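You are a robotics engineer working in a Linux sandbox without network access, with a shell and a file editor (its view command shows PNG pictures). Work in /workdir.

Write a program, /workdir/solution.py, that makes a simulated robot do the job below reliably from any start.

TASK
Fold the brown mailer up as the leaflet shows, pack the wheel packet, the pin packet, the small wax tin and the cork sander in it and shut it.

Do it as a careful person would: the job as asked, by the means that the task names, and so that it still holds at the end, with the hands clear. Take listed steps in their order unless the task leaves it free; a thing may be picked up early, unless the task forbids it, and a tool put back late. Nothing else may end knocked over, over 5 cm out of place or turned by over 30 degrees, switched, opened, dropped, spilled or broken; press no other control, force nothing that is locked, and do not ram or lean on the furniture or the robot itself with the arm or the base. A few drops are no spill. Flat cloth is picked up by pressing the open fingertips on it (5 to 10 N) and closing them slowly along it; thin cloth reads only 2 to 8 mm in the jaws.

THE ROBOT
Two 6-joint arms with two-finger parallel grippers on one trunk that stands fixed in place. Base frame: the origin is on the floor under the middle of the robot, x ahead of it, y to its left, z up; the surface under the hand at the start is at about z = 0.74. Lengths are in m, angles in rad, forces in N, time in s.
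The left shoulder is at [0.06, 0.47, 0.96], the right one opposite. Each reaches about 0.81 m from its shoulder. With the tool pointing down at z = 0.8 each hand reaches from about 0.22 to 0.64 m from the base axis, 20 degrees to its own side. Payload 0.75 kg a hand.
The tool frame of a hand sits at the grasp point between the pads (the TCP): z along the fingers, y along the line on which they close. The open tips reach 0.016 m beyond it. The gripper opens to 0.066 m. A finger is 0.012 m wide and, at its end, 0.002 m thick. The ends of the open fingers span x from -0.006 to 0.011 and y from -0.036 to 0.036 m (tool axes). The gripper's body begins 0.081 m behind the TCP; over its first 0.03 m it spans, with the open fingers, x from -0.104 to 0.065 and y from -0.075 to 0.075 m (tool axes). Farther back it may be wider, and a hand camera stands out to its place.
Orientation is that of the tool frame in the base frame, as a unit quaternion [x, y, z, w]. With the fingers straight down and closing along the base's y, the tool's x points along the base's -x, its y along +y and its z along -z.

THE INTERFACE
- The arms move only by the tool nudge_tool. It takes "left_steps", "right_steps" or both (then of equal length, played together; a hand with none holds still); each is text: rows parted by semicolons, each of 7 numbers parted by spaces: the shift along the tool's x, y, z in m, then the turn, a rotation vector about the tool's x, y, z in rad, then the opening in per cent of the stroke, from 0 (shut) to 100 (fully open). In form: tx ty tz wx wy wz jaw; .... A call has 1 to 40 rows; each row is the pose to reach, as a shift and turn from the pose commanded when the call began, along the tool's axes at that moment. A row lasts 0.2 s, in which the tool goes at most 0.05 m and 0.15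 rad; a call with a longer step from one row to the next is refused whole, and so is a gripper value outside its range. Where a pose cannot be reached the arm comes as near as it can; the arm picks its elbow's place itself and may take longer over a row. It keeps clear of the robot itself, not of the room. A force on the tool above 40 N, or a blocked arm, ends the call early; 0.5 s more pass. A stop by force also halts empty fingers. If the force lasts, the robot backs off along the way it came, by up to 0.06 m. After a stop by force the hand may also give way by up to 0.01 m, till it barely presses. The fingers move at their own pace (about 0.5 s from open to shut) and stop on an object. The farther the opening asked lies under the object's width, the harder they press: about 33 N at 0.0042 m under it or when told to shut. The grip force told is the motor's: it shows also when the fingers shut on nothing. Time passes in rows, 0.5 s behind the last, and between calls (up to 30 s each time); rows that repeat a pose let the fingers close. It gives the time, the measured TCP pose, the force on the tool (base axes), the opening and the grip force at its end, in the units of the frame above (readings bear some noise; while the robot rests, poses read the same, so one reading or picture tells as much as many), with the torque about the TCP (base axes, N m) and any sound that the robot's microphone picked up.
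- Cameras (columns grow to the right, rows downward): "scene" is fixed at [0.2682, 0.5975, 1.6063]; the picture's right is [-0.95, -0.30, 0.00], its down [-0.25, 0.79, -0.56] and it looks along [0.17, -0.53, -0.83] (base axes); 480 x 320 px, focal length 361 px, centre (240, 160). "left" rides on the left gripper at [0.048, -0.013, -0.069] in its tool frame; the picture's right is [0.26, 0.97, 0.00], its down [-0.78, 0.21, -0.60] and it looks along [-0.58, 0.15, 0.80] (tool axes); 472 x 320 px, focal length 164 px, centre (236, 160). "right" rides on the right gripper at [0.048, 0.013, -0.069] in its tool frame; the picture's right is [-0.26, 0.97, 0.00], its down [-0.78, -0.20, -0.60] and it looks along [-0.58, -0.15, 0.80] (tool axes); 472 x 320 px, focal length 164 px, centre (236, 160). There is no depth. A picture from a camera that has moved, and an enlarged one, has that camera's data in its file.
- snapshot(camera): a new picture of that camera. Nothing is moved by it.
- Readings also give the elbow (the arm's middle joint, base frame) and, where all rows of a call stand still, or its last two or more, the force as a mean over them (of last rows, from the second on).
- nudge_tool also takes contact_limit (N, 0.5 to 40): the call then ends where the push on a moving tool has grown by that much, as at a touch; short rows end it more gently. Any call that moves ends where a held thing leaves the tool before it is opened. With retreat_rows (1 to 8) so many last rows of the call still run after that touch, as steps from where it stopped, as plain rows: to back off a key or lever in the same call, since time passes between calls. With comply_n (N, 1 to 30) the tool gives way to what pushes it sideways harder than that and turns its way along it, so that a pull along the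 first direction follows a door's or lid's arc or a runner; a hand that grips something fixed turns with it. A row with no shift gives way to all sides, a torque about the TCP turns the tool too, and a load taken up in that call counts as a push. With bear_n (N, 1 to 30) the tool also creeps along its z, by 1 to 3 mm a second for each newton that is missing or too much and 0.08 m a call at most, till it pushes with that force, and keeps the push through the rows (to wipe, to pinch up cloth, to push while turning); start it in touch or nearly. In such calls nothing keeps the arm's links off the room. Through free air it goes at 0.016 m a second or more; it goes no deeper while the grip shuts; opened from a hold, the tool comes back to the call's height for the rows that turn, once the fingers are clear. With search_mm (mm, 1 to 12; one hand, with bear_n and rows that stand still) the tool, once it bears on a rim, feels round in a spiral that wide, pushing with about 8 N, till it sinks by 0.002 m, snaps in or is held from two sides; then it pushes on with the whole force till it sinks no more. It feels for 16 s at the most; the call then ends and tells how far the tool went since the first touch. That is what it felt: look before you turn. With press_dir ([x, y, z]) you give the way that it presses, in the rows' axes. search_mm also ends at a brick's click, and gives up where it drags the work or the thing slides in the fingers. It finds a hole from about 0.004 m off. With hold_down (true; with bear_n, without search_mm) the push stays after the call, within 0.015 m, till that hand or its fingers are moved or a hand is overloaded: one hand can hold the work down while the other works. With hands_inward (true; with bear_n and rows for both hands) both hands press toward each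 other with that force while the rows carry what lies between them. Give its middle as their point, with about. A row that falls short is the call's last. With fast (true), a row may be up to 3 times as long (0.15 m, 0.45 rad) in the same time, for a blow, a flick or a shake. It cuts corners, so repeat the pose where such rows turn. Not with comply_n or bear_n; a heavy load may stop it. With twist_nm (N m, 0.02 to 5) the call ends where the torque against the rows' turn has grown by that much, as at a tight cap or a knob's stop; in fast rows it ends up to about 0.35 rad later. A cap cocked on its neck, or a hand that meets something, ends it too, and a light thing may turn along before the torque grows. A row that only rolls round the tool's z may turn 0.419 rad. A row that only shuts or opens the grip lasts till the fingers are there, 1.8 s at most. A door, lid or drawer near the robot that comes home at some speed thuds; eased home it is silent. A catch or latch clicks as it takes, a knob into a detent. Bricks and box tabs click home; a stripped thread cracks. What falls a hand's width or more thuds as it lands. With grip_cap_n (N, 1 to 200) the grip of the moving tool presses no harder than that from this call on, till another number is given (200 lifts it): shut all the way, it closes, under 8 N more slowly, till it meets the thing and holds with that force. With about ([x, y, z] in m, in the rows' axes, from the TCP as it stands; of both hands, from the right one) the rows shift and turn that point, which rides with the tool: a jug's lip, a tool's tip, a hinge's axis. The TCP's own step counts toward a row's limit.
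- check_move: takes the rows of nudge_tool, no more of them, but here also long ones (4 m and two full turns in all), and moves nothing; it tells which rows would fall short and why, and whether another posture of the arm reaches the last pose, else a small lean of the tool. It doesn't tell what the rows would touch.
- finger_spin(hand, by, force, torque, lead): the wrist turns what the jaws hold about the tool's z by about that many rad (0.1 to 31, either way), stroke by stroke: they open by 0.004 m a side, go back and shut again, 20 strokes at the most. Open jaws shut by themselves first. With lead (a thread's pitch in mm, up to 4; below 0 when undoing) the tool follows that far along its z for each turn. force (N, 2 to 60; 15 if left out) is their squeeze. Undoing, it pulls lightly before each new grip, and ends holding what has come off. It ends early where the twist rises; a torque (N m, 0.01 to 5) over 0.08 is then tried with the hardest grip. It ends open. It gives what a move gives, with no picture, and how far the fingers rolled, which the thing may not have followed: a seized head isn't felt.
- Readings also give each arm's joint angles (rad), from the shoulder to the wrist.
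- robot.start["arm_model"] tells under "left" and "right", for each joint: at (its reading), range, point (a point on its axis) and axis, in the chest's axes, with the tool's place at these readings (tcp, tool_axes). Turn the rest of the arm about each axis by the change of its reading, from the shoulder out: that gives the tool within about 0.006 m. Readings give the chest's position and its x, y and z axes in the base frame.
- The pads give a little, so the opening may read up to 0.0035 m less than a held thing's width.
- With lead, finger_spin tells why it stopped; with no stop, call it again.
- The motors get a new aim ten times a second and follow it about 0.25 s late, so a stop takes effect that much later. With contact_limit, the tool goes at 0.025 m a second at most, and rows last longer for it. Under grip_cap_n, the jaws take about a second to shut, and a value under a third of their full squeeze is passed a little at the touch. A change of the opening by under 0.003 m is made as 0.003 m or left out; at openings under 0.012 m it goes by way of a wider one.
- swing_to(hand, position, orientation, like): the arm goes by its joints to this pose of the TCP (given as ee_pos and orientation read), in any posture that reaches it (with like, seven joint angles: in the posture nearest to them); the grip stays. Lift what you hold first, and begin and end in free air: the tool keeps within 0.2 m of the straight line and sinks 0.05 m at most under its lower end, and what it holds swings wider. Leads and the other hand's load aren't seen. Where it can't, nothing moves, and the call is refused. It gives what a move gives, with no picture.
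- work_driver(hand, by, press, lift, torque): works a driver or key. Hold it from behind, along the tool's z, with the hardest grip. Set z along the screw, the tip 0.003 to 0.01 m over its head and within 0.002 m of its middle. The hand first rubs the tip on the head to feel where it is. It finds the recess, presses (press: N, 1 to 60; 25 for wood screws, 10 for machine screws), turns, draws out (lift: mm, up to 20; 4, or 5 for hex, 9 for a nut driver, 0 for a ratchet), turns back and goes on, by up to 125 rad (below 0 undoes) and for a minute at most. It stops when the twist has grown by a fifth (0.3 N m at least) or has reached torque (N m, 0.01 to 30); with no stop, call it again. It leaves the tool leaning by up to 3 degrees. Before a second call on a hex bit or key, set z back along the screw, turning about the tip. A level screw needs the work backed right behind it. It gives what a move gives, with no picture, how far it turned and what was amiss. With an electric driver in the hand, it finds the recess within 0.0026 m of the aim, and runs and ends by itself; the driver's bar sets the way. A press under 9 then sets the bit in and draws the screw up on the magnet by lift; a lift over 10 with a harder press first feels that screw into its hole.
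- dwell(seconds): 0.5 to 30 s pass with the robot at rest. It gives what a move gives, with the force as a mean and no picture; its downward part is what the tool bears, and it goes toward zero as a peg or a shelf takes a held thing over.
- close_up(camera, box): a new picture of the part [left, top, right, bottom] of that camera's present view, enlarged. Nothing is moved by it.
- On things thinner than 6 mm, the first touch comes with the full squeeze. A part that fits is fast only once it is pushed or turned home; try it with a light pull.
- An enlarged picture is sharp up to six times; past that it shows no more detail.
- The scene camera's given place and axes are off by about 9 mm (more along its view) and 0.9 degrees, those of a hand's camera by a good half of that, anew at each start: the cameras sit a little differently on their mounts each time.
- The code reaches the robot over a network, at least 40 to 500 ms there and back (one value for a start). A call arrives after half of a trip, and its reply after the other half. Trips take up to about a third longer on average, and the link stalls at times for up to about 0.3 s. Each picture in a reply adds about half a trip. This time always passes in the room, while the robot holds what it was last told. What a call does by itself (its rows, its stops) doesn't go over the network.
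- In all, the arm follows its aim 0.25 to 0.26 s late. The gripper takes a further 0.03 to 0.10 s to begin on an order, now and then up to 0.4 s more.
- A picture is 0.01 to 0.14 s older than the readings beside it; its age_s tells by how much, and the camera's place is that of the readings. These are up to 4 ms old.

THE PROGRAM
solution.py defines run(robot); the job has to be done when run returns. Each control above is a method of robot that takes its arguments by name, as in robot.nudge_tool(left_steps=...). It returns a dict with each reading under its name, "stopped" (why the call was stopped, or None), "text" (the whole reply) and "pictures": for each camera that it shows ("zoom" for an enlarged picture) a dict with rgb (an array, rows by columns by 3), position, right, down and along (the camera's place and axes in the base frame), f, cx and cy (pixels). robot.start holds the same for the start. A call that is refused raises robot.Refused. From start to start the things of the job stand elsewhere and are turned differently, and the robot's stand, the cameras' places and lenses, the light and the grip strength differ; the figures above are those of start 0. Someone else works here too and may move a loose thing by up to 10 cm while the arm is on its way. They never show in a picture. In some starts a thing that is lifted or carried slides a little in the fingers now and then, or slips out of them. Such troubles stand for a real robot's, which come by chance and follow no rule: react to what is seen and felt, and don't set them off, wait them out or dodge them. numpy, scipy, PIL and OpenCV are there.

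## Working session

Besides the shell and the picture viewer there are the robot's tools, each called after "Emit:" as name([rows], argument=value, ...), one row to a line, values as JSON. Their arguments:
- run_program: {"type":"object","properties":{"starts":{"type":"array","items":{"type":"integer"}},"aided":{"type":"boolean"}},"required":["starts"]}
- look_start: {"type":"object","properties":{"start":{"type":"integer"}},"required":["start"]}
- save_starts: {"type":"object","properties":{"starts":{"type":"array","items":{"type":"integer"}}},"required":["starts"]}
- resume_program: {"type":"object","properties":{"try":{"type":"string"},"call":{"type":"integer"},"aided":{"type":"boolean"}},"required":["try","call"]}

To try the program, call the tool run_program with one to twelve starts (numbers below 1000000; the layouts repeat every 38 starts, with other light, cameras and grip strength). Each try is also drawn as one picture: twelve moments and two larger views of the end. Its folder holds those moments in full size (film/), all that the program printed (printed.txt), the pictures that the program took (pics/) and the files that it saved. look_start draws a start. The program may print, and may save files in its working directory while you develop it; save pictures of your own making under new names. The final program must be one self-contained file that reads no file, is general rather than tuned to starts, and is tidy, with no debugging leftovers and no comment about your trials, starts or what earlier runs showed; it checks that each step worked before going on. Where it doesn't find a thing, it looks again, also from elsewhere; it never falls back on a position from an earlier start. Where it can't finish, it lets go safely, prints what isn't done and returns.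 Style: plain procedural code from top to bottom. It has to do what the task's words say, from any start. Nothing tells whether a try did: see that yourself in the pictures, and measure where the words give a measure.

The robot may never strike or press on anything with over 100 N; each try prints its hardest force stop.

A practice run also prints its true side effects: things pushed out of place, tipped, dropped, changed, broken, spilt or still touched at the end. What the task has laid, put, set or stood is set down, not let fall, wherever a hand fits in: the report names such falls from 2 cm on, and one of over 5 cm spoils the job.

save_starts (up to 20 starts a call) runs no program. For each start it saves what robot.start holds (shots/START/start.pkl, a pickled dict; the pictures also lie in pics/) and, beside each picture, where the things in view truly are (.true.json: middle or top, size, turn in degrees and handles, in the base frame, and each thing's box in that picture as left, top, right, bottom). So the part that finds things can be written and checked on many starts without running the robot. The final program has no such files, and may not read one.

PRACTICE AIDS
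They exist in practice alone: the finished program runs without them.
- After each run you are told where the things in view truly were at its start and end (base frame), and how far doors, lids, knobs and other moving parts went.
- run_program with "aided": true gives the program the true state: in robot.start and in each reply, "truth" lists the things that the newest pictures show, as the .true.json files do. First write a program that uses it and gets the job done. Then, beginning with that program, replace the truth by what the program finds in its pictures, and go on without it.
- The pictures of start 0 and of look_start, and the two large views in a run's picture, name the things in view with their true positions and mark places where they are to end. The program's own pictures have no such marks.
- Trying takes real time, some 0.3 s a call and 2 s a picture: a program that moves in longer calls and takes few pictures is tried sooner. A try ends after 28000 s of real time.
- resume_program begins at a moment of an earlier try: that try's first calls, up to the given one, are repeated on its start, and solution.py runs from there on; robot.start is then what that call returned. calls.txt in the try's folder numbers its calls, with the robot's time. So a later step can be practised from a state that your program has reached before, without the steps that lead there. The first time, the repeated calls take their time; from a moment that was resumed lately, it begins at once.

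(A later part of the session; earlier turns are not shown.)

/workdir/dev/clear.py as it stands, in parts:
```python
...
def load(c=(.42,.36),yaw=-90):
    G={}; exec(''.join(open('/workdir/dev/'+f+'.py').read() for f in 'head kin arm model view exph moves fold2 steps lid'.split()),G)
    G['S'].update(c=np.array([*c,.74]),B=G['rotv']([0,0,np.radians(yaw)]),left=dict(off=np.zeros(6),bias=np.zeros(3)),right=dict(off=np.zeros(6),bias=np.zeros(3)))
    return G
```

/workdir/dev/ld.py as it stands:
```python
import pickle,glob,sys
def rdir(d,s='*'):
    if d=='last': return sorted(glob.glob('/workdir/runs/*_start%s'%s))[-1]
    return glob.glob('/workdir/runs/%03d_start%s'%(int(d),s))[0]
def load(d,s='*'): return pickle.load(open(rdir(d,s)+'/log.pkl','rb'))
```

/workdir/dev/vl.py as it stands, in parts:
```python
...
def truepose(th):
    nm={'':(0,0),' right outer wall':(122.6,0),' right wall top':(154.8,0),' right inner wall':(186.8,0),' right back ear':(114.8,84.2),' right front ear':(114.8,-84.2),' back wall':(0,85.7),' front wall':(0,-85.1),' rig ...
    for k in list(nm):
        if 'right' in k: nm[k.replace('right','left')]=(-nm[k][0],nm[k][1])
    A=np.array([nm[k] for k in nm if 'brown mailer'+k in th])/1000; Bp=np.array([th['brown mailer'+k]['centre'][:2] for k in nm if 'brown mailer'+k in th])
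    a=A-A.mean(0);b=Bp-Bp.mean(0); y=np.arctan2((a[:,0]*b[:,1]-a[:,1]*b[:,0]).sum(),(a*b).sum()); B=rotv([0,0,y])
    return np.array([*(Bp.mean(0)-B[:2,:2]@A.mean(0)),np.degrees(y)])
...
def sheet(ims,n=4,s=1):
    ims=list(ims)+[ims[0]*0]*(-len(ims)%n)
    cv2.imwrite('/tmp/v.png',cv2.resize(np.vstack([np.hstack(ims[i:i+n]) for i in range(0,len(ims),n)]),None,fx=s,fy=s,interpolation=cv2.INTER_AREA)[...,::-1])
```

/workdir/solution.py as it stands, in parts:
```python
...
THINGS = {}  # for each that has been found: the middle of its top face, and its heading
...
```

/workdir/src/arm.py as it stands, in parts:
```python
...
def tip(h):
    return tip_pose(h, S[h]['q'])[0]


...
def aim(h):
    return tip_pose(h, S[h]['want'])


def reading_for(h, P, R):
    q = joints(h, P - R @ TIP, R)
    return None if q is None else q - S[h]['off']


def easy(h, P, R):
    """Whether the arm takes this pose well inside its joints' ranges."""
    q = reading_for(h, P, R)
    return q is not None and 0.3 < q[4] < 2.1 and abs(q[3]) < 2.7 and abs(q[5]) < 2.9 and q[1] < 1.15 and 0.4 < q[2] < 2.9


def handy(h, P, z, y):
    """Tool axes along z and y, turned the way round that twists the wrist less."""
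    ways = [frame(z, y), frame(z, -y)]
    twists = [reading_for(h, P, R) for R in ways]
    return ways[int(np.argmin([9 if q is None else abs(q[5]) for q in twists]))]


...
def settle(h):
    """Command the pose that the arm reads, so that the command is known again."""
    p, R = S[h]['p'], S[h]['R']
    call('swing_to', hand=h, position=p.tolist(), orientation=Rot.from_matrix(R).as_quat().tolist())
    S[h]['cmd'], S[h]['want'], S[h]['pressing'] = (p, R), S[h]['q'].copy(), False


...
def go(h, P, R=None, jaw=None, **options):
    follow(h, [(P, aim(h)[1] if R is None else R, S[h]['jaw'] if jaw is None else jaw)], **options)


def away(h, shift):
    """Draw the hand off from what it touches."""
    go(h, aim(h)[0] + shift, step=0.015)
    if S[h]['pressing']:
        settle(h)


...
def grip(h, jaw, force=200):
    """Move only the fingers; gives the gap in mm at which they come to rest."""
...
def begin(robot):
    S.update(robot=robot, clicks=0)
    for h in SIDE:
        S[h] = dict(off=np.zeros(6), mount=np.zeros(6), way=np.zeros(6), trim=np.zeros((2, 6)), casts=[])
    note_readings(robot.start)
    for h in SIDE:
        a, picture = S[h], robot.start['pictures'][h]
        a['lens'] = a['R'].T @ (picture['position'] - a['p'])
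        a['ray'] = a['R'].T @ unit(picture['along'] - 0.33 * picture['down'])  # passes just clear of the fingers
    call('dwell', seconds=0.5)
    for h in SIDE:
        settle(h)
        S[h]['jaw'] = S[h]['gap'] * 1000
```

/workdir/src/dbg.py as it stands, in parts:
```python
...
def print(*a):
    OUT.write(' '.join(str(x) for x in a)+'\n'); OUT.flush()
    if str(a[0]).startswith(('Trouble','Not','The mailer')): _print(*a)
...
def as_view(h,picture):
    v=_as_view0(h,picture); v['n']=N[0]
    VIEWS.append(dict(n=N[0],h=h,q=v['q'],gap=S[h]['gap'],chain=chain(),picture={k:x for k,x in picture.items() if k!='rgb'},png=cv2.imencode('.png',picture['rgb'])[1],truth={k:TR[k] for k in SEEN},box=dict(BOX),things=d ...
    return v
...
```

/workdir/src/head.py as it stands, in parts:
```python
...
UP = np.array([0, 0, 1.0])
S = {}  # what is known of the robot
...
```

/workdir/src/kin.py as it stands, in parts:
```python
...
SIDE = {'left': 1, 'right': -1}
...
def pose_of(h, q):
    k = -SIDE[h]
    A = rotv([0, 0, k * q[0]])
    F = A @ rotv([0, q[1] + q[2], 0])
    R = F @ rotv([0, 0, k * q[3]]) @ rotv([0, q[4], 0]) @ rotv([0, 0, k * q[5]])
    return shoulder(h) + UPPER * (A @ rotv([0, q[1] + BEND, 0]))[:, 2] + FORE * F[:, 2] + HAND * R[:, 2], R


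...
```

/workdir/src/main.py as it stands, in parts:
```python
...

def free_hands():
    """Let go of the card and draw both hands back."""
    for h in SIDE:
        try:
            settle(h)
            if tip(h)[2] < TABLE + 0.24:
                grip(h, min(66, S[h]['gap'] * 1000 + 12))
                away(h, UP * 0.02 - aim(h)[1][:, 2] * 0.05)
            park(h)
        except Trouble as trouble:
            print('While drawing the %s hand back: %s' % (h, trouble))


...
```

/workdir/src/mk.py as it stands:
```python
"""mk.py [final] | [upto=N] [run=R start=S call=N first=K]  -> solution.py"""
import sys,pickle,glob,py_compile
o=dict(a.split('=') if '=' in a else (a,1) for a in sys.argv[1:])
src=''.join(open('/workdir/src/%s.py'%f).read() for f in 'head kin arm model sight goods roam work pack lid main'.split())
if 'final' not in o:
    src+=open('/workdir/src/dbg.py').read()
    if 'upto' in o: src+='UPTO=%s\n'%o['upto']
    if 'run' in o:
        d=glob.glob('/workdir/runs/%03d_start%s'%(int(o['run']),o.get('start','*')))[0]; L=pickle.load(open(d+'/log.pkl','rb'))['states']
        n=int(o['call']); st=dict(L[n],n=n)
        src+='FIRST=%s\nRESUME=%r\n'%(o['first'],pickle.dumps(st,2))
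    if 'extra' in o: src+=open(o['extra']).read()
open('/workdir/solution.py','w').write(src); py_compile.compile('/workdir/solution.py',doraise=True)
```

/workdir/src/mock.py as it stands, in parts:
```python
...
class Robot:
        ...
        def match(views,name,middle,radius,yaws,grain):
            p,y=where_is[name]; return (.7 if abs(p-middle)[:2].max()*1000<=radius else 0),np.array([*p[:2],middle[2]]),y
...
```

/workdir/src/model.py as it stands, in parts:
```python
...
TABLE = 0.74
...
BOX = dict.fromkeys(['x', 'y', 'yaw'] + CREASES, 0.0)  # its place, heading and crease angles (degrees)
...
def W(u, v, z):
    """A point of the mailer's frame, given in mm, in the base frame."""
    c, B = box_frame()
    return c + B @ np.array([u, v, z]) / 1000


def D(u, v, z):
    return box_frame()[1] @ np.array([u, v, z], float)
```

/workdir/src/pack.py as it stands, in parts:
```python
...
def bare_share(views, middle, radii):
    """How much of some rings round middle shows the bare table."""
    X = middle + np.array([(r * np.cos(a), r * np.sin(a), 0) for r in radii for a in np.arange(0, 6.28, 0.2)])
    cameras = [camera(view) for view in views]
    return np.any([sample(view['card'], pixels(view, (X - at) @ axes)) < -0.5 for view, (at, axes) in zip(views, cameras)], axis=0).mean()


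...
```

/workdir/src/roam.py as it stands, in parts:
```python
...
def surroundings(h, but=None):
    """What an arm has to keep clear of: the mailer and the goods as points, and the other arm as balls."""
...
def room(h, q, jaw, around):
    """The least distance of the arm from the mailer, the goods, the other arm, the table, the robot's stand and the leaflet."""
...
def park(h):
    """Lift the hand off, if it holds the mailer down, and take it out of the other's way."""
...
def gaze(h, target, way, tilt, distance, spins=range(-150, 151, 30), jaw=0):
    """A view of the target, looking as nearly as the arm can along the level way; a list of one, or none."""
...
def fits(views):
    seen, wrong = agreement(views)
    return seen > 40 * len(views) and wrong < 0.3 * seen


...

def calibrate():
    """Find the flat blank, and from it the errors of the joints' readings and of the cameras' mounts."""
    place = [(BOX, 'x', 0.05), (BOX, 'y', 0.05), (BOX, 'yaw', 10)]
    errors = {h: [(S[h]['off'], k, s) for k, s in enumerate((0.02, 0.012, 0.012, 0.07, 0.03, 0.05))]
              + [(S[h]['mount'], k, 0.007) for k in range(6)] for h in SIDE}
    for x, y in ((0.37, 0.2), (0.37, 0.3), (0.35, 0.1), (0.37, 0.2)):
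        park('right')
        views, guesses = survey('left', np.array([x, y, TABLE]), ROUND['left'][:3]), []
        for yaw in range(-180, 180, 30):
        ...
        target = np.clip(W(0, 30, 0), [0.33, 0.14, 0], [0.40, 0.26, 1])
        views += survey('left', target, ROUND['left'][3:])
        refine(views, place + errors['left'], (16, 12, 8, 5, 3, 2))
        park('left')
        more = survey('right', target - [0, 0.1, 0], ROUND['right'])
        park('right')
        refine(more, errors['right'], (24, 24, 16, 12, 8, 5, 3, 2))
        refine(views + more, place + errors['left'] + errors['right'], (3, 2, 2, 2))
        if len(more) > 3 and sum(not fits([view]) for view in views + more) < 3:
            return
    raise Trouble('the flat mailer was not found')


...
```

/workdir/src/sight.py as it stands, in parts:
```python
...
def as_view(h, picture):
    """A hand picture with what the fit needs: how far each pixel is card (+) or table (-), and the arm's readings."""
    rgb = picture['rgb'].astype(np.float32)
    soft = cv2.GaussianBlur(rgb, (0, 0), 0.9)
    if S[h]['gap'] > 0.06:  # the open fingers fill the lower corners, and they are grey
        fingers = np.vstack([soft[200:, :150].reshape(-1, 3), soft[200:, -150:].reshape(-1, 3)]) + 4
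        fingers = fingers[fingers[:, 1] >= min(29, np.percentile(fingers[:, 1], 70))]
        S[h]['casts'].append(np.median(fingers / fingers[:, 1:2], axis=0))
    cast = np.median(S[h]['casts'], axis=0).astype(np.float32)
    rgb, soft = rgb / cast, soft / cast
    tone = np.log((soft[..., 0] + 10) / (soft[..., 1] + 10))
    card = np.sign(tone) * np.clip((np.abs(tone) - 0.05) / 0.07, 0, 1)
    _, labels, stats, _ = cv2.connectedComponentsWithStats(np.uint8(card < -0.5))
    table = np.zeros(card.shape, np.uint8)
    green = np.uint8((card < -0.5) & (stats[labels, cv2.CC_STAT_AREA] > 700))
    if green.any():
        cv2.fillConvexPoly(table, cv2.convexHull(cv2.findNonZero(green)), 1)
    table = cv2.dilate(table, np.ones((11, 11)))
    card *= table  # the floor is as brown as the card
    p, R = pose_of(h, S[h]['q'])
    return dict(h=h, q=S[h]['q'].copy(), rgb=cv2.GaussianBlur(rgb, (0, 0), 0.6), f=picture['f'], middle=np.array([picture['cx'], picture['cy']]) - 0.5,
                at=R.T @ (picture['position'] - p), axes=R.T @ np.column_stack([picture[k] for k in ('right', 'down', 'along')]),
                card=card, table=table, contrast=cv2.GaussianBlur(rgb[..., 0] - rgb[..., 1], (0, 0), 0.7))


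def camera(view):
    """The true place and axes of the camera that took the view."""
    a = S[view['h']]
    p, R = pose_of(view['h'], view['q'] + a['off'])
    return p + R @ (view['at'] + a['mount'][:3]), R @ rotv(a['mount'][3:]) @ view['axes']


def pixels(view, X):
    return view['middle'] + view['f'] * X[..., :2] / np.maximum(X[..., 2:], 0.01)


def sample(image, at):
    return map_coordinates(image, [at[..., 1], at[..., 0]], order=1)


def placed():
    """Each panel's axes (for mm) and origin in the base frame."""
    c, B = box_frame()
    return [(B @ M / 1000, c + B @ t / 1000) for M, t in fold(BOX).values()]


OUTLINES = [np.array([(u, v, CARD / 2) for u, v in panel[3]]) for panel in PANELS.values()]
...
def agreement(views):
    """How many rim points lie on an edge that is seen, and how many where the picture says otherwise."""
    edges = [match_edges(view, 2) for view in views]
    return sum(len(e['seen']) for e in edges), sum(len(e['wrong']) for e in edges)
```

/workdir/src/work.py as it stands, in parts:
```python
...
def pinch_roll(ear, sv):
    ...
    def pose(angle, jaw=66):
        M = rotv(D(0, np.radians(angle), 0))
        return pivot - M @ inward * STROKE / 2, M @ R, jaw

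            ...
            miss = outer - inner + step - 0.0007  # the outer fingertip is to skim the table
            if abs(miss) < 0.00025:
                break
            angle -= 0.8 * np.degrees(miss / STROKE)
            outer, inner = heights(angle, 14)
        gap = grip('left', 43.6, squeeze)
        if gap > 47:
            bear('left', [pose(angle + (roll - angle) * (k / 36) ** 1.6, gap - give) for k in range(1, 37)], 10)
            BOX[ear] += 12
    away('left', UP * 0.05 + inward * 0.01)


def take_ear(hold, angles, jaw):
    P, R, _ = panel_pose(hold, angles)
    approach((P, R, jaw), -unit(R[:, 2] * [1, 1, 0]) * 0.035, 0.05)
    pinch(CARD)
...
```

```bash
cd /workdir && sed -n 66,75p runs/065_start28/calls.txt | cut -c1-200; grep -v "heights\|>grip\|>pinch" runs/065_start7/out.txt | cut -c1-150; python3 - <<'EOF'
import pickle,numpy as np
np.set_printoptions(precision=2,suppress=True)
for st in (36,7,28):
    L=pickle.load(open(f'runs/065_start{st}/log.pkl','rb'))
    q=np.array([v['q'] for v in L['views'] if v['h']=='left']); print(st,q.min(0),q.max(0))
EOF
```

```text
66 135.8 s nudge_tool
67 136.5 s nudge_tool
68 143.5 s nudge_tool
69 144.9 s nudge_tool
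70 145.7 s swing_to
71 148.4 s nudge_tool
72 149.2 s swing_to
73 150.0 s nudge_tool
74 151.6 s nudge_tool
75 152.8 s nudge_tool
#60 CAL 0.472 0.292 -87.5 | box 3 -3 -0 y-1 t0 [ 1.2 -0.2  0.3 -4.3 -1.  -0.9] [ 1.3  0.4 -0.7 -2.  -1.8  1.3]
#60 STEP slide_blank 0.39
  #69 carry l [-224.7  -75.9    3.2] F2,8,9 g65.1 | box -40 -57 1 y6 t0  
  #70 away>go>follow l [-185.4   -1.8   52.1] F-1,0,-4 g66.0 | box 2 20 1 y4 t0  
#77 LOOK ok (332, 2) 0.413 0.334 -81.0 | box 4 -4 1 y-0 t0 
#77 STEP raise_wall back (np.float64(0.39), 0.32, -88) (0.4, 0.31, -100)
  #94 pinch_roll>bear l [-107.2   89.8   18.4] F0,-2,13 g53.6 | box 4 3 1 y-1 t0 earBL=39 
  #95 pinch_roll>away>go>follow l [-98.4  80.6  55.2] F0,0,-2 g52.7 | box 4 1 1 y-0 t0 earBL=14 
#102 LOOK ok (287, 43) 0.417 0.334 -80.7 | box 3 -3 1 y-0 t0 earBL=13(14)
  #118 pinch_roll>bear l [-105.3   82.1   19.7] F0,-6,12 g49.6 | box 2 -2 1 y-0 t0 earBL=60 
  #119 pinch_roll>away>go>follow l [-99.2  78.9  62.7] F0,0,-3 g45.6 | box 12 -3 28 y-0 t9 earBL=47 
  #121 look>gaze>travel l [-22.1 -90.7 168.4] F3,2,0 g0.0 | box 51 -40 1 y-4 t0 earBL=27 
#126 LOOK ok (192, 39) 0.388 0.282 -85.3 | box 4 -2 1 y0 t0 earBL=27(27)
  #128 crease_ear>take_ear>approach>go>follow l [-147.1   85.3   21.6] F1,-3,2 g40.0 | box 4 -2 1 y0 t0  
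  #129 crease_ear>take_ear>approach>go>follow l [-109.6   82.2   23. ] F0,5,-3 g40.0 | box 4 -2 1 y0 t0  
  #132 crease_ear>carry l [-147.3   92.6   21.2] F1,-5,3 g1.9 | box -34 2 1 y-3 t0  
  #133 crease_ear>bend>lead l [-74.1  83.   28.7] F0,-6,5 g1.9 | box 5 -3 1 y0 t0 earBL=118 
  #134 crease_ear>bend>lead l [-105.4   82.8   28.7] F0,-4,5 g1.9 | box 3 -3 1 y0 t0 earBL=62 
  #136 crease_ear>let_go>away>go>follow l [-128.2   83.9   72.4] F0,0,-3 g23.9 | box 3 -3 1 y0 t0  
#142 LOOK ok (215, 22) 0.389 0.321 -88.0 | box 4 -2 1 y0 t0 earBL=60(59)
  #145 lift_wall>take_ear>approach>go>follow l [-121.3  126.5   10.7] F0,-9,2 g26.0 | box 4 -2 1 y0 t0  
  #146 lift_wall>take_ear>approach>go>follow l [-95.7  99.8  16. ] F0,9,-3 g26.0 | box 4 -2 1 y0 t0  
  #149 lift_wall>bend>lead l [-100.8   89.5   33.8] F0,6,-2 g2.2 | box 6 -3 3 y0 t3 earBL=40 back=24 front=2 
  #150 lift_wall>bend>lead l [-102.    79.    39.1] F1,1,3 g2.5 | box 5 -8 3 y-1 t2 earBL=21 back=42 
  #151 lift_wall>carry l [-70.6 110.6  38.2] F1,-6,2 g2.5 | box 15 2 2 y-15 t1  
  #152 lift_wall>bend>lead l [-104.3   58.9   46.2] F-2,5,-2 g2.2 | box 2 -9 2 y-5 t1 earBL=5 back=86 
  #153 lift_wall>bend>lead l [-102.4   38.2   41.8] F-3,5,-1 g1.9 | box 4 -10 2 y-5 t1 earBL=-22 back=122 
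  #154 lift_wall>bend>lead l [-97.8  30.4  38.7] F-1,6,0 g2.2 | box 5 -10 1 y-4 t1 earBL=-47 back=139 
  #155 lift_wall>bear l [-96.7  35.5  35.4] F-2,-2,17 g2.2 | box 2 -15 1 y-10 t0 earBL=-51 back=143 
  #156 lift_wall>bear l [-97.5  33.   31.7] F-2,-8,28 g2.8 | box 2 -15 -0 y-10 t0 earBL=-48 back=148 
  #158 lift_wall>bend>lead l [-103.4   39.2   41.2] F2,-4,1 g1.9 | box -12 -32 3 y-19 t2 earBL=-9 back=119 
  #159 lift_wall>bend>lead l [-104.9   53.5   45.7] F0,3,4 g2.2 | box 0 -14 22 y-9 t8 earBL=6 topL=5 innerL=2 back=99 
  #161 lift_wall>let_go>away>go>follow l [-164.6   45.3   83.2] F0,0,-3 g24.2 | box -2 -16 -0 y-8 t0 back=83 
#167 LOOK BAD (238, 76) 0.387 0.319 -108.0 | box 5 -1 -0 y-0 t0 back=84(83) earBR=-10 earBL=10(7)
#167 LOOK BAD (239, 73) 0.387 0.319 -108.0 | box 5 -1 -0 y-0 t0 front=1(1) back=83(83) lid=1(0) flap=-0(0) earBR=-10 earBL=11(7)
  #168 look>gaze>travel l [ 86.7  13.2 219. ] F0,1,2 g0.0 | box -2 -16 -0 y-8 t0 earBR=-10 
#170 LOOK ok (344, 75) 0.387 0.319 -108.1 | box 4 -1 -0 y0 t0 back=84(83) earBR=-10(-10) earBL=8
#170 STEP raise_wall front (0.4, 0.31, -112) (0.4, 0.31, -112)
  #186 pinch_roll>bear l [-111.2  -74.7   18.1] F1,-7,18 g52.4 | box 2 -3 1 y0 t0 earFL=38 back=81 
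  #187 pinch_roll>away>go>follow l [-100.3  -77.1   64.5] F0,0,-4 g51.5 | box 2 -3 -0 y0 t0 earFL=14 
#194 LOOK ok (196, 23) 0.386 0.322 -107.3 | box 4 -1 -0 y-1 t0 earFL=11(14)
  #211 pinch_roll>bear l [-105.1  -74.3   20.2] F3,-4,17 g52.1 | box 3 4 1 y-1 t0 earFL=61 back=80 
  #212 pinch_roll>away>go>follow l [-95.5 -79.3  66.5] F0,-1,-5 g50.8 | box 8 2 -0 y1 t0 earFL=27 
#219 LOOK ok (167, 23) 0.388 0.319 -106.2 | box 5 -0 -0 y0 t0 earFL=30(27)
  #221 crease_ear>take_ear>approach>go>follow l [-146.8  -81.2   20.9] F2,-2,2 g40.0 | box 5 -0 -0 y0 t0  
  #222 crease_ear>take_ear>approach>go>follow l [-112.5  -80.9   20.9] F-3,3,-4 g40.0 | box 5 -0 -0 y0 t0  
  #225 crease_ear>carry l [-114.1  -56.4   20.9] F1,-5,7 g2.2 | box 12 12 1 y-6 t0  
  #226 crease_ear>bend>lead l [-74.7 -78.9  28.9] F1,-3,9 g1.9 | box 4 1 1 y0 t0 earFL=118 
  #227 crease_ear>bend>lead l [-105.7  -78.8   28.7] F0,-4,10 g1.9 | box 4 -0 1 y-1 t0 earFL=62 
  #229 crease_ear>let_go>away>go>follow l [-126.3  -80.5   68.9] F1,0,-4 g23.9 | box 4 -0 1 y-1 t0  
#235 LOOK ok (219, 11) 0.400 0.310 -112.3 | box 4 -1 1 y-1 t0 earFL=61(59)
  #237 lift_wall>take_ear>approach>go>follow l [-121.6 -124.1   13.7] F1,-2,3 g26.0 | box 4 -1 1 y-1 t0  
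  #238 lift_wall>take_ear>approach>go>follow l [-97.5 -97.8  14.5] F1,-2,0 g26.0 | box 5 -0 -0 y-1 t0  
  #241 lift_wall>bend>lead l [-100.1  -88.1   32.5] F3,-3,3 g2.2 | box 6 3 3 y0 t2 earFL=41 front=22 
  #242 lift_wall>bend>lead l [-103.3  -79.7   37.2] F4,-4,4 g2.8 | box 4 7 2 y1 t2 earFL=22 front=42 
  #243 lift_wall>carry l [-104.2  -78.7   38.2] F-1,3,-1 g2.5 | box 0 9 2 y3 t2  
  #244 lift_wall>bend>lead l [-103.4  -56.8   43.5] F3,-3,3 g2.2 | box 0 10 1 y6 t0 earFL=6 front=87 
  #245 lift_wall>bend>lead l [-103.5  -35.1   40.8] F0,0,-1 g1.9 | box 3 12 1 y5 t1 earFL=-21 front=122 
  #246 lift_wall>bend>lead l [-100.4  -26.2   37.2] F-2,1,1 g1.9 | box 4 12 -0 y3 t0 earFL=-47 front=139 
  #247 lift_wall>bear l [-99.2 -21.2  34.2] F0,-8,20 g2.2 | box 4 12 -0 y3 t0 earFL=-54 front=148 
  #248 lift_wall>bear l [-99.3 -19.   31.5] F-4,0,24 g2.5 | box 4 12 -0 y3 t0 earFL=-53 front=151 earFR=-34 
  #249 lift_wall>settle l [-98.8 -18.9  31.4] F0,0,10 g2.5 | box 4 12 -0 y3 t0 earFR=-38 
  #250 lift_wall>bend>lead l [-102.6  -37.5   38.8] F3,-3,1 g1.9 | box 5 4 -0 y2 t0 earFL=-22 front=124 
  #251 lift_wall>bend>lead l [-104.7  -52.4   41.6] F3,-2,2 g1.9 | box 3 2 3 y3 t1 earFL=3 front=97 earFR=-16 
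  #253 lift_wall>let_go>away>go>follow l [-163.3  -48.9   78.1] F4,-4,1 g23.9 | box 3 2 -0 y3 t0  
#259 LOOK ok (347, 31) 0.403 0.310 -108.9 | box 5 -1 -0 y-0 t0 front=88(87) earFR=-16 earFL=-2(3)
  #261 grip l [-190.8   -2.9  196.7] F0,0,1 g12.1 | box 5 -1 -0 y-0 t0  
  #262 away>go>follow l [-230.1   -4.8  246.8] F5,-5,0 g12.1 | box 5 -1 -0 y-0 t0  
  #265 grip r [635.7 169.7 214.4] F0,0,1 g66.0 | box 5 -1 -0 y-0 t0  
  #266 away>go>follow r [636.3 165.2 282.7] F-1,1,-2 g66.0 | box 5 -1 -0 y-0 t0  
The mailer is folded, packed and shut.
36 [-0.47 -0.62  0.99 -0.81  0.53 -2.88] [1.46 0.78 2.6  1.11 1.87 2.3 ]
7 [-0.48 -0.62  1.09 -1.01  0.58 -2.68] [1.19 0.67 2.61 1.1  1.94 2.23]
28 [-0.46 -0.62  0.9  -1.37  0.52 -2.53] [1.41 0.85 2.6  1.1  1.81 2.28]
```

```bash
cd /workdir && cat dev/vl.py | head -60; cat > dev/rl.py <<'EOF'
"""offline harness for src: load(run,start) -> L ; view(n)"""
import sys,pickle,glob,numpy as np,cv2
src=''.join(open('/workdir/src/%s.py'%f).read() for f in 'head kin arm model sight goods roam work pack lid main'.split())
exec(compile(src,'src','exec'),globals())
np.set_printoptions(precision=2,suppress=True,linewidth=200)
SHORT={'front wall':'front','back wall':'back','lid':'lid','tuck flap':'flap'}
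L={}
def load(run,st):
    L.clear(); L.update(pickle.load(open(glob.glob('/workdir/runs/%03d_start%s'%(run,st))[0]+'/log.pkl','rb')))
    for h in SIDE: S[h]=dict(off=L['cal'][h]['off'].copy(),mount=L['cal'][h]['mount'].copy(),casts=list(L['cal'][h]['casts']))
    L['v']={v['n']:v for v in L['views']}
    return L
def view(n):
    v=L['v'][n]; h=v['h']; S[h]['q']=v['q']; S[h]['gap']=0
    o=as_view(h,dict(v['picture'],rgb=cv2.imdecode(v['png'],1))); o['n']=n; o['raw']=cv2.imdecode(v['png'],1); return o
def state(n):
    s=L['states'][n]; BOX.update(s['BOX']); THINGS.clear(); THINGS.update(s['THINGS'])
    import copy
    for k,v in s['S'].items(): S[k]=copy.deepcopy(v)
def draw(v,k=2,mode='rgb',text=''):
    im=np.uint8(np.clip(v['rgb']*150/np.percentile(v['rgb'],75),0,255)) if mode=='rgb' else np.uint8(np.dstack([np.clip(v['card'],0,1)*200,np.clip(-v['card'],0,1)*140,v['table']*50]))
    im=cv2.resize(im,None,fx=k,fy=k,interpolation=cv2.INTER_CUBIC); at,axes=camera(v)
    for o,(M,t) in zip(OUTLINES,placed()):
        X=(o@M.T+t-at)@axes
        if X[:,2].min()>.02: cv2.polylines(im,[np.int32(((pixels(v,X)+.5)*k-.5)*16)],True,(255,255,0),1,cv2.LINE_AA,4)
    cv2.putText(im,'%s %s'%(v['n'],text),(4,16),0,.55,(255,255,255),1); return im
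def sheet(ims,cols=2):
    ims=list(ims)+[ims[0]*0]*(-len(ims)%cols)
    cv2.imwrite('/tmp/v.png',np.vstack([np.hstack(ims[i:i+cols]) for i in range(0,len(ims),cols)])[...,::-1])
EOF
cd dev && python3 - <<'EOF'
from rl import *
load(65,7); f=[f for f in L['fits'] if not f['ok']][0]; BOX.update(f['got']); vs=[view(n) for n in f['views']]
sheet([draw(v,1.6,m,str(agreement([v]))) for v in vs for m in('rgb','card')])
load(65,28); state(59); BOX.update(x=.313,y=.33,yaw=-126)
import rl
def tr(h,P,R,j): q=reading_for(h,P,R); print(P,R[:,2],R[:,0],q); S[h]['want']=q
rl.travel=tr; rl.snapshot=lambda h:{}
P=W(-186,0,60); S['left']['want']=reading_for('left',P,handy('left',P,-UP,D(0,1,0)))
gaze('left',W(-40,0,20),D(0,1,0),35,.27)
EOF
```

```text
"""offline vision harness"""
import sys,time,pickle; sys.path.insert(0,'/workdir/dev')
from ld import *
exec(''.join(open('/workdir/dev/'+f+'.py').read() for f in 'head kin arm model sight goods'.split()))
np.set_printoptions(precision=2,suppress=True,linewidth=200)
def true_joints(h,q): 
    a=S[h]; return q+a['off']+a['sag']*np.array([0,weight(q)-.7,np.sin(q[1]+q[2])-.9,0,0,0])
def reset():
    BOX.clear(); BOX.update(x=0.,y=0.,yaw=0.)
    for h in SIDE: S[h]=dict(off=np.zeros(6),mount=np.zeros(6),sag=np.zeros(6),casts=[],bias=np.zeros(3))
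def truepose(th):
    nm={'':(0,0),' right outer wall':(122.6,0),' right wall top':(154.8,0),' right inner wall':(186.8,0),' right back ear':(114.8,84.2),' right front ear':(114.8,-84.2),' back wall':(0,85.7),' front wall':(0,-85.1),' right lid wing':(103.2,170.5),' lid':(0,169.6),' tuck flap':(0,249.8)}
    for k in list(nm):
        if 'right' in k: nm[k.replace('right','left')]=(-nm[k][0],nm[k][1])
    A=np.array([nm[k] for k in nm if 'brown mailer'+k in th])/1000; Bp=np.array([th['brown mailer'+k]['centre'][:2] for k in nm if 'brown mailer'+k in th])
    a=A-A.mean(0);b=Bp-Bp.mean(0); y=np.arctan2((a[:,0]*b[:,1]-a[:,1]*b[:,0]).sum(),(a*b).sum()); B=rotv([0,0,y])
    return np.array([*(Bp.mean(0)-B[:2,:2]@A.mean(0)),np.degrees(y)])
def getviews(run,st):
    reset(); V=[]; th={}
    for n,a,r in load(run,st):
        note_readings(r)
        for t in r.get('truth',[]): th[t['name']]=t
        if n=='snapshot' and a['camera']!='scene':
            v=as_view(a['camera'],r['pictures'][a['camera']]); v['tag']=r.get('tag'); v['raw']=r['pictures'][a['camera']]['rgb']; v['truth']=dict(th); v['way']=r['state'][a['camera']]['way']; V.append(v)
    return V,th
def draw(v,reach=3,k=1):
    im=cv2.resize(v['raw'],None,fx=k,fy=k,interpolation=cv2.INTER_CUBIC); m=cv2.resize(silhouette(v,placed()),None,fx=k,fy=k,interpolation=cv2.INTER_NEAREST)
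    cs,_=cv2.findContours(m,cv2.RETR_LIST,cv2.CHAIN_APPROX_NONE); cv2.drawContours(im,cs,-1,(0,0,255),1)
    for g in match_edges(v,reach)['goal']: cv2.circle(im,tuple(int(x) for x in (g+.5)*k),1,(255,0,255),-1)
    return im
def sheet(ims,n=4,s=1):
    ims=list(ims)+[ims[0]*0]*(-len(ims)%n)
    cv2.imwrite('/tmp/v.png',cv2.resize(np.vstack([np.hstack(ims[i:i+n]) for i in range(0,len(ims),n)]),None,fx=s,fy=s,interpolation=cv2.INTER_AREA)[...,::-1])
[0.25 0.44 0.89] [ 0.51 -0.59 -0.63] [-0.15 -0.78  0.6 ] [-0.85 -0.42  2.87  0.98  1.13  0.06]
```

View /tmp/v.png

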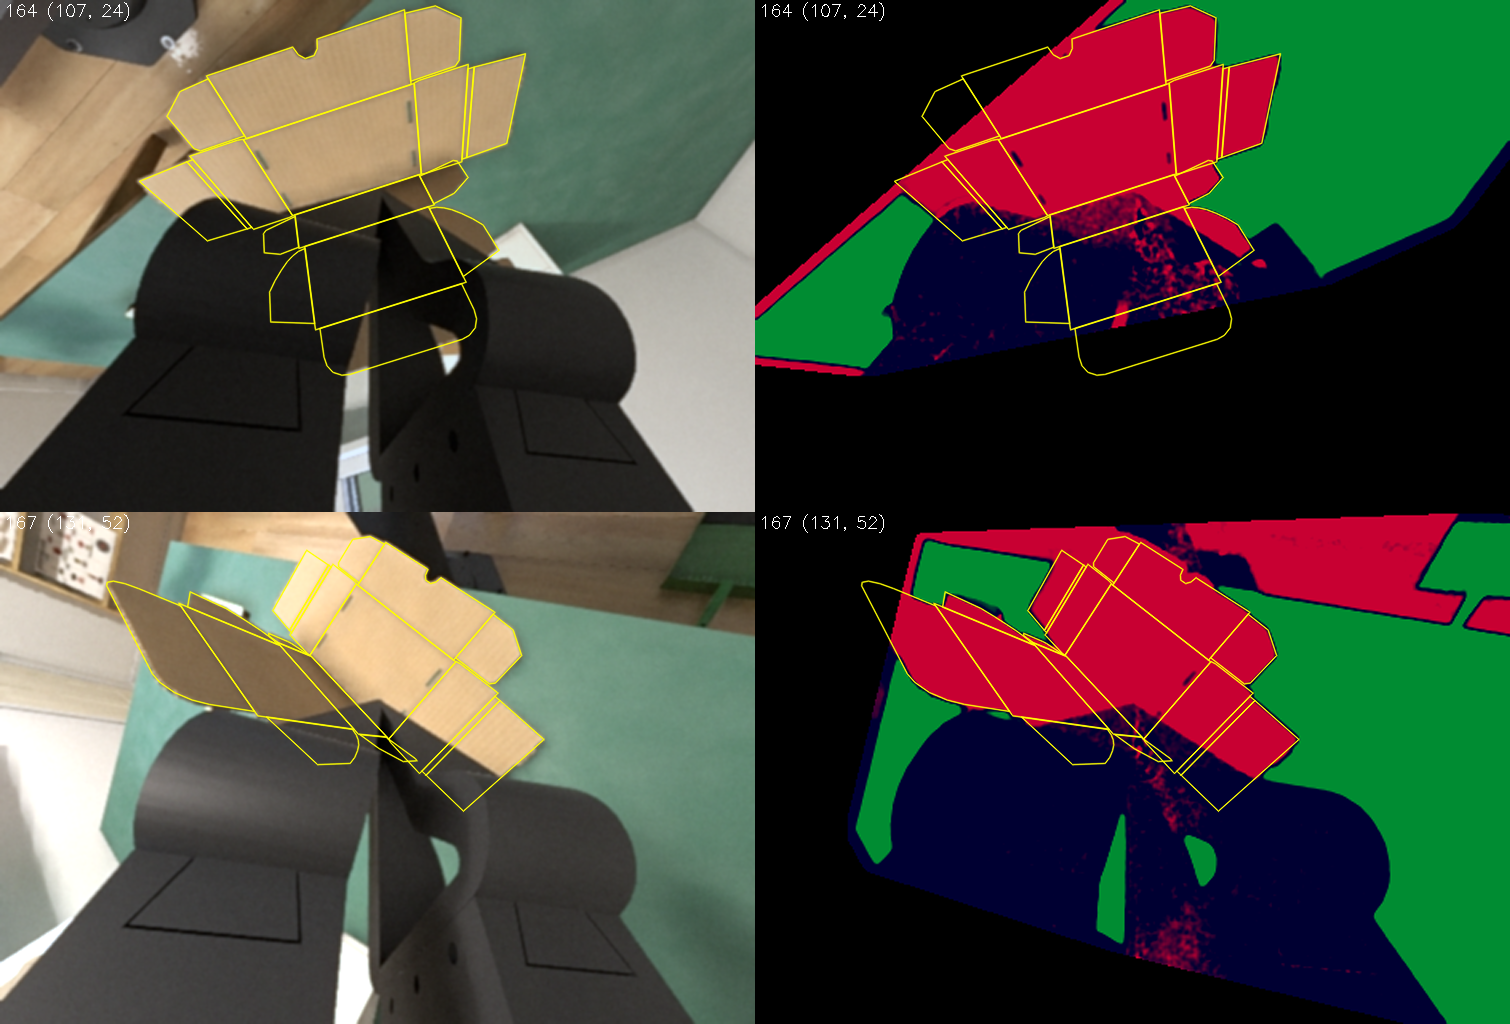

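```bash
cd /workdir && python3 - <<'EOF'
import re
def sub(f,a,b):
    s=open('src/'+f).read(); assert s.count(a)==1,(f,a,s.count(a)); open('src/'+f,'w').write(s.replace(a,b))
sub('sight.py','''    _, labels, stats, _ = cv2.connectedComponentsWithStats(np.uint8(card < -0.5))
    table = np.zeros(card.shape, np.uint8)
    green = np.uint8((card < -0.5) & (stats[labels, cv2.CC_STAT_AREA] > 700))
''','''    _, labels, stats, middles = cv2.connectedComponentsWithStats(np.uint8(card < -0.5))
    axes = np.column_stack([picture[k] for k in ('right', 'down', 'along')])
    rays = np.c_[middles - [picture['cx'], picture['cy']], np.full(len(middles), picture['f'])] @ axes.T
    x, y, _ = (picture['position'] + rays * (TABLE - picture['position'][2]) / np.minimum(rays[:, 2:], -1)).T
    area = stats[:, cv2.CC_STAT_AREA] * (np.arange(len(stats)) > 0)
    green = np.uint8((area > 700) & ((area == area.max()) | (x > 0.3) & (x < 0.8) & (np.abs(y) < 0.8)))[labels]
    table = np.zeros(card.shape, np.uint8)
''')
sub('sight.py','''                at=R.T @ (picture['position'] - p), axes=R.T @ np.column_stack([picture[k] for k in ('right', 'down', 'along')]),
                card=card, table=table, contrast=''','''                at=R.T @ (picture['position'] - p), axes=R.T @ axes, card=card, table=table,
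                contrast=''')
sub('arm.py','0.4 < q[2] < 2.9','0.4 < q[2] < 2.68')
sub('work.py','''            BOX[ear] += 12
    away('left', UP * 0.05 + inward * 0.01)
''','''            BOX[ear] += 12
            away('left', UP * 0.005)
            grip('left', 66)
            P, level, _ = pose(5)
            go('left', P + UP * 0.04, level, step=0.006)
    away('left', UP * 0.03)
''')
sub('main.py','''    for h in SIDE:
        try:
            settle(h)
            if tip(h)[2] < TABLE + 0.24:
                grip(h, min(66, S[h]['gap'] * 1000 + 12))
                away(h, UP * 0.02 - aim(h)[1][:, 2] * 0.05)
            park(h)
        except Trouble as trouble:
            print('While drawing the %s hand back: %s' % (h, trouble))
''','''    for h in SIDE:
        for move in (settle, draw_back, park):
            try:
                move(h)
            except Trouble as trouble:
                print('While drawing the %s hand back: %s' % (h, trouble))
''')
sub('main.py','''def free_hands():
    """Let go of the card and draw both hands back."""
''','''def draw_back(h):
    if room(h, S[h]['q'], S[h]['jaw'], surroundings(h)) < 0.02:
        grip(h, min(66, S[h]['gap'] * 1000 + 12))
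        away(h, UP * 0.02 - aim(h)[1][:, 2] * 0.05)


def free_hands():
    """Let go of the card and take both hands out of the way."""
''')
open('dev/sub.py','w').write('''def sub(f,a,b):
    s=open('/workdir/src/'+f).read(); assert s.count(a)==1,(f,a,s.count(a)); open('/workdir/src/'+f,'w').write(s.replace(a,b))
''')
EOF
cd dev && python3 - <<'EOF'
from rl import *
for st in (7,36):
    load(65,st)
    for f in L['fits']:
        BOX.update(f['got']); print(agreement([view(n) for n in f['views']]),end=' ')
    print()
EOF
cd .. && python3 src/mk.py final && python3 src/mock.py 28 | cut -c1-150 | grep -v otherarm; python3 src/mk.py upto=6
```

```text
(275, 0) (257, 43) (192, 39) (215, 22) (227, 76) (228, 73) (333, 75) (196, 23) (167, 23) (219, 11) (347, 31) 
(220, 1) (288, 22) (189, 21) (278, 3) (304, 6) (252, 3) (245, 0) (243, 0) (240, 1) (309, 1) 
   294 left fold_ears>approach>go leaflet [0.54 0.46 0.81] [-0.2  0.9  1.1  0.6  1.6  0.8]
   The mailer is folded, packed and shut.
ok 28 1003 calls 166 pics 1763 s 19 cpu
```

```bash
cd /workdir/dev && python3 - <<'EOF'
from rl import *
load(65,7); f=[f for f in L['fits'] if not f['ok']][0]; BOX.update(f['got']); vs=[view(n) for n in f['views']]
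ims=[draw(v,1,m,str(agreement([v]))) for v in vs for m in('rgb','card')]
load(65,36); f=L['fits'][0]; BOX.update(f['got']); vs=[view(n) for n in f['views']]
ims+=[draw(v,1,m,str(agreement([v]))) for v in vs for m in('rgb','card')]
sheet(ims,4)
EOF
```

```text
(no output)
```

View /tmp/v.png

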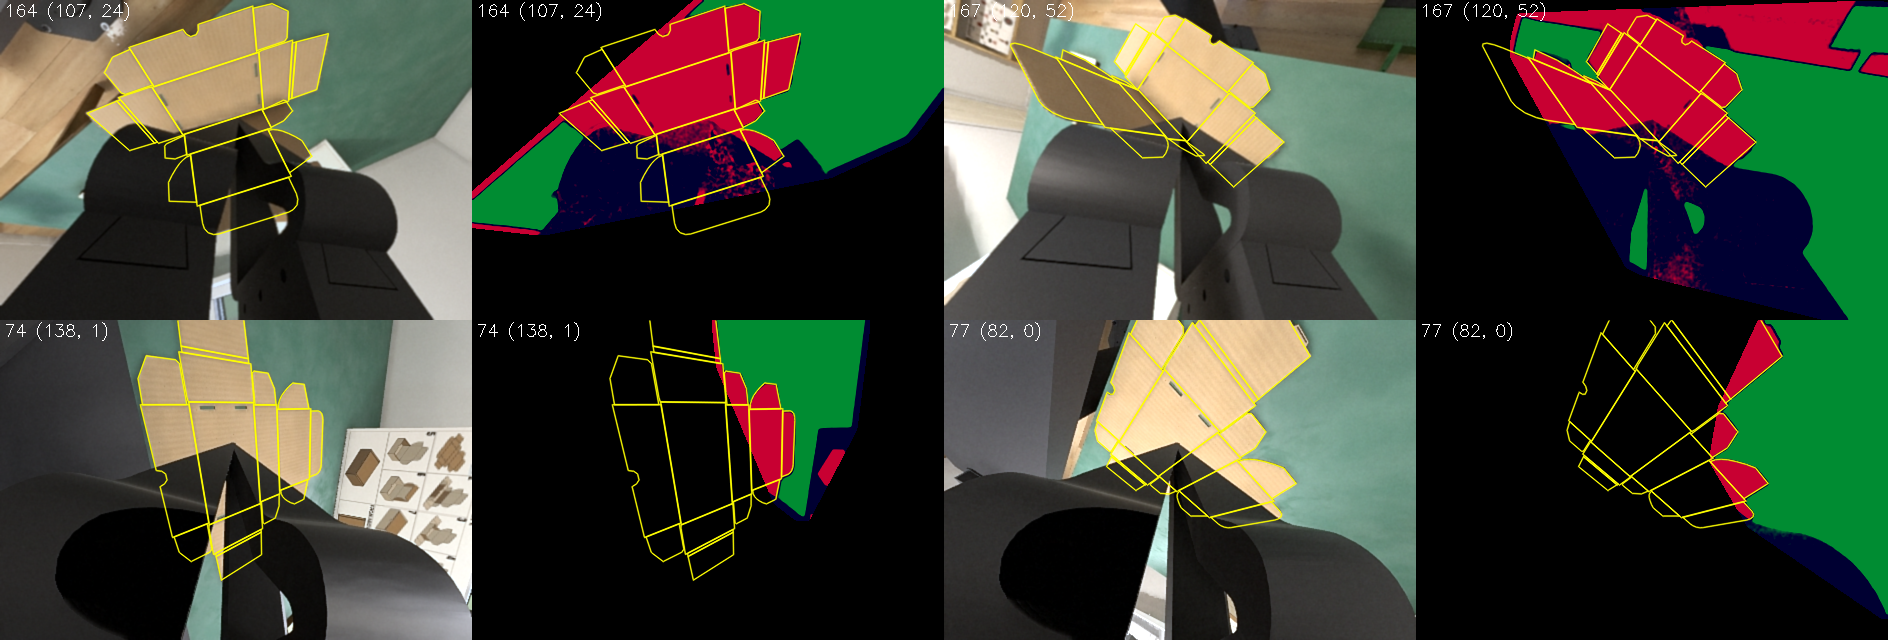

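```bash
cd /workdir/dev && python3 - <<'EOF'
from sub import sub
s=open('../src/sight.py').read()
a=s.index("    _, labels, stats, middles"); b=s.index("def camera(view)")
s=s[:a]+'''    _, labels, stats, _ = cv2.connectedComponentsWithStats(np.uint8(card < -0.5))
    table = np.zeros(card.shape, np.uint8)
    green = np.uint8((card < -0.5) & (stats[labels, cv2.CC_STAT_AREA] > 700))
    if green.any():
        cv2.fillConvexPoly(table, cv2.convexHull(cv2.findNonZero(green)), 1)
    table = cv2.dilate(table, np.ones((11, 11)))
    p, R = pose_of(h, S[h]['q'])
    view = dict(h=h, q=S[h]['q'].copy(), f=picture['f'], middle=np.array([picture['cx'], picture['cy']]) - 0.5,
                at=R.T @ (picture['position'] - p), axes=R.T @ np.column_stack([picture[k] for k in ('right', 'down', 'along')]),
                rgb=cv2.GaussianBlur(rgb, (0, 0), 0.6), contrast=cv2.GaussianBlur(rgb[..., 0] - rgb[..., 1], (0, 0), 0.7))
    at, axes = camera(view)
    rows, columns = np.indices(card.shape)
    rays = np.dstack([columns - view['middle'][0], rows - view['middle'][1], 0 * rows + view['f']]) @ axes.T
    ahead = at[0] + rays[..., 0] * (TABLE - at[2]) / np.minimum(rays[..., 2], -1)
    return dict(view, table=table, card=card * table * ((ahead > S['edge']) | (card < 0)))  # the floor is as brown as the card


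'''+s[b:]
s=s.replace('''def placed():''','''def bare(views, X):
    """Which of the points X show the bare table in some view."""
    cameras = [camera(view) for view in views]
    return np.any([sample(view['card'], pixels(view, (X - at) @ axes)) < -0.5 for view, (at, axes) in zip(views, cameras)], axis=0)


def placed():''')
open('../src/sight.py','w').write(s)
sub('pack.py','''    X = middle + np.array([(r * np.cos(a), r * np.sin(a), 0) for r in radii for a in np.arange(0, 6.28, 0.2)])
    cameras = [camera(view) for view in views]
    return np.any([sample(view['card'], pixels(view, (X - at) @ axes)) < -0.5 for view, (at, axes) in zip(views, cameras)], axis=0).mean()
''','''    return bare(views, middle + np.array([(r * np.cos(a), r * np.sin(a), 0) for r in radii for a in np.arange(0, 6.28, 0.2)])).mean()
''')
sub('arm.py',"S.update(robot=robot, clicks=0)","S.update(robot=robot, clicks=0, edge=0.1)")
sub('roam.py','''sum(not fits([view]) for view in views + more) < 3:
            return
''','''sum(not fits([view]) for view in views + more) < 3:
            S['edge'] = table_edge(views + more)
            return
''')
sub('roam.py','''def calibrate():''','''def table_edge(views):
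    """How far ahead the table surely begins."""
    for x in np.arange(0.16, 0.32, 0.005):
        if bare(views, np.linspace([x, -0.3, TABLE], [x, 0.6, TABLE], 90)).mean() > 0.3:
            break
    return x + 0.008


def calibrate():''')
EOF
sed -i "s/^def load(run,st):/def load(run,st):\n    S['edge']=.1/" rl.py
python3 - <<'EOF'
from rl import *
for st in (7,36,28):
    load(65,st); n0=min(L['states']); state(n0); S['edge']=.1
    S['edge']=table_edge([view(n) for n in L['v'] if n<=n0]); print(S['edge'])
    for f in L['fits']:
        BOX.update(f['got']); print(agreement([view(n) for n in f['views']]),end=' ')
    print()
EOF
```

```text
0.29300000000000015
(332, 0) (287, 43) (192, 37) (212, 12) (238, 6) (239, 6) (344, 7) (196, 5) (167, 4) (219, 2) (346, 5) 
0.18800000000000003
(375, 7) (363, 24) (294, 23) (350, 11) (421, 6) (377, 3) (369, 0) (370, 0) (338, 2) (428, 7) 
0.168
```

```bash
cd /workdir && python3 src/mk.py upto=6 && cat > dev/o.sh <<'EOF'
# o.sh RUN START [from-call] [to-call] [grep -v pattern]
f=$(ls -d /workdir/runs/$(printf %03d $1)_start$2)/out.txt
awk -v a=${3:-0} -v b=${4:-99999} '{ if (match($0,/#[0-9]+/)) n=substr($0,RSTART+1,RLENGTH-1)+0; if (n>=a && n<=b) print }' $f | grep -v "${5:-heights\|>pinch>}" | sed -E 's/>go>follow//; s/np.float64//g; s/ +/ /g; s/\[ /[/; s/stopped in row [0-9]+ \([a-z ]+\): //' | cut -c1-${W:-150}
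EOF
cat > dev/s.sh <<'EOF'
# summary of a run: steps, looks, troubles
for d in /workdir/runs/$(printf %03d $1)_start${2:-*}; do echo "== $d"; grep -v '^  #' $d/out.txt | grep -v "${3:-MATCH}" | sed -E 's/np.float64//g; s/ +/ /g' | cut -c1-${W:-170}; done
EOF
chmod +x dev/*.sh
```

```text
(no output)
```

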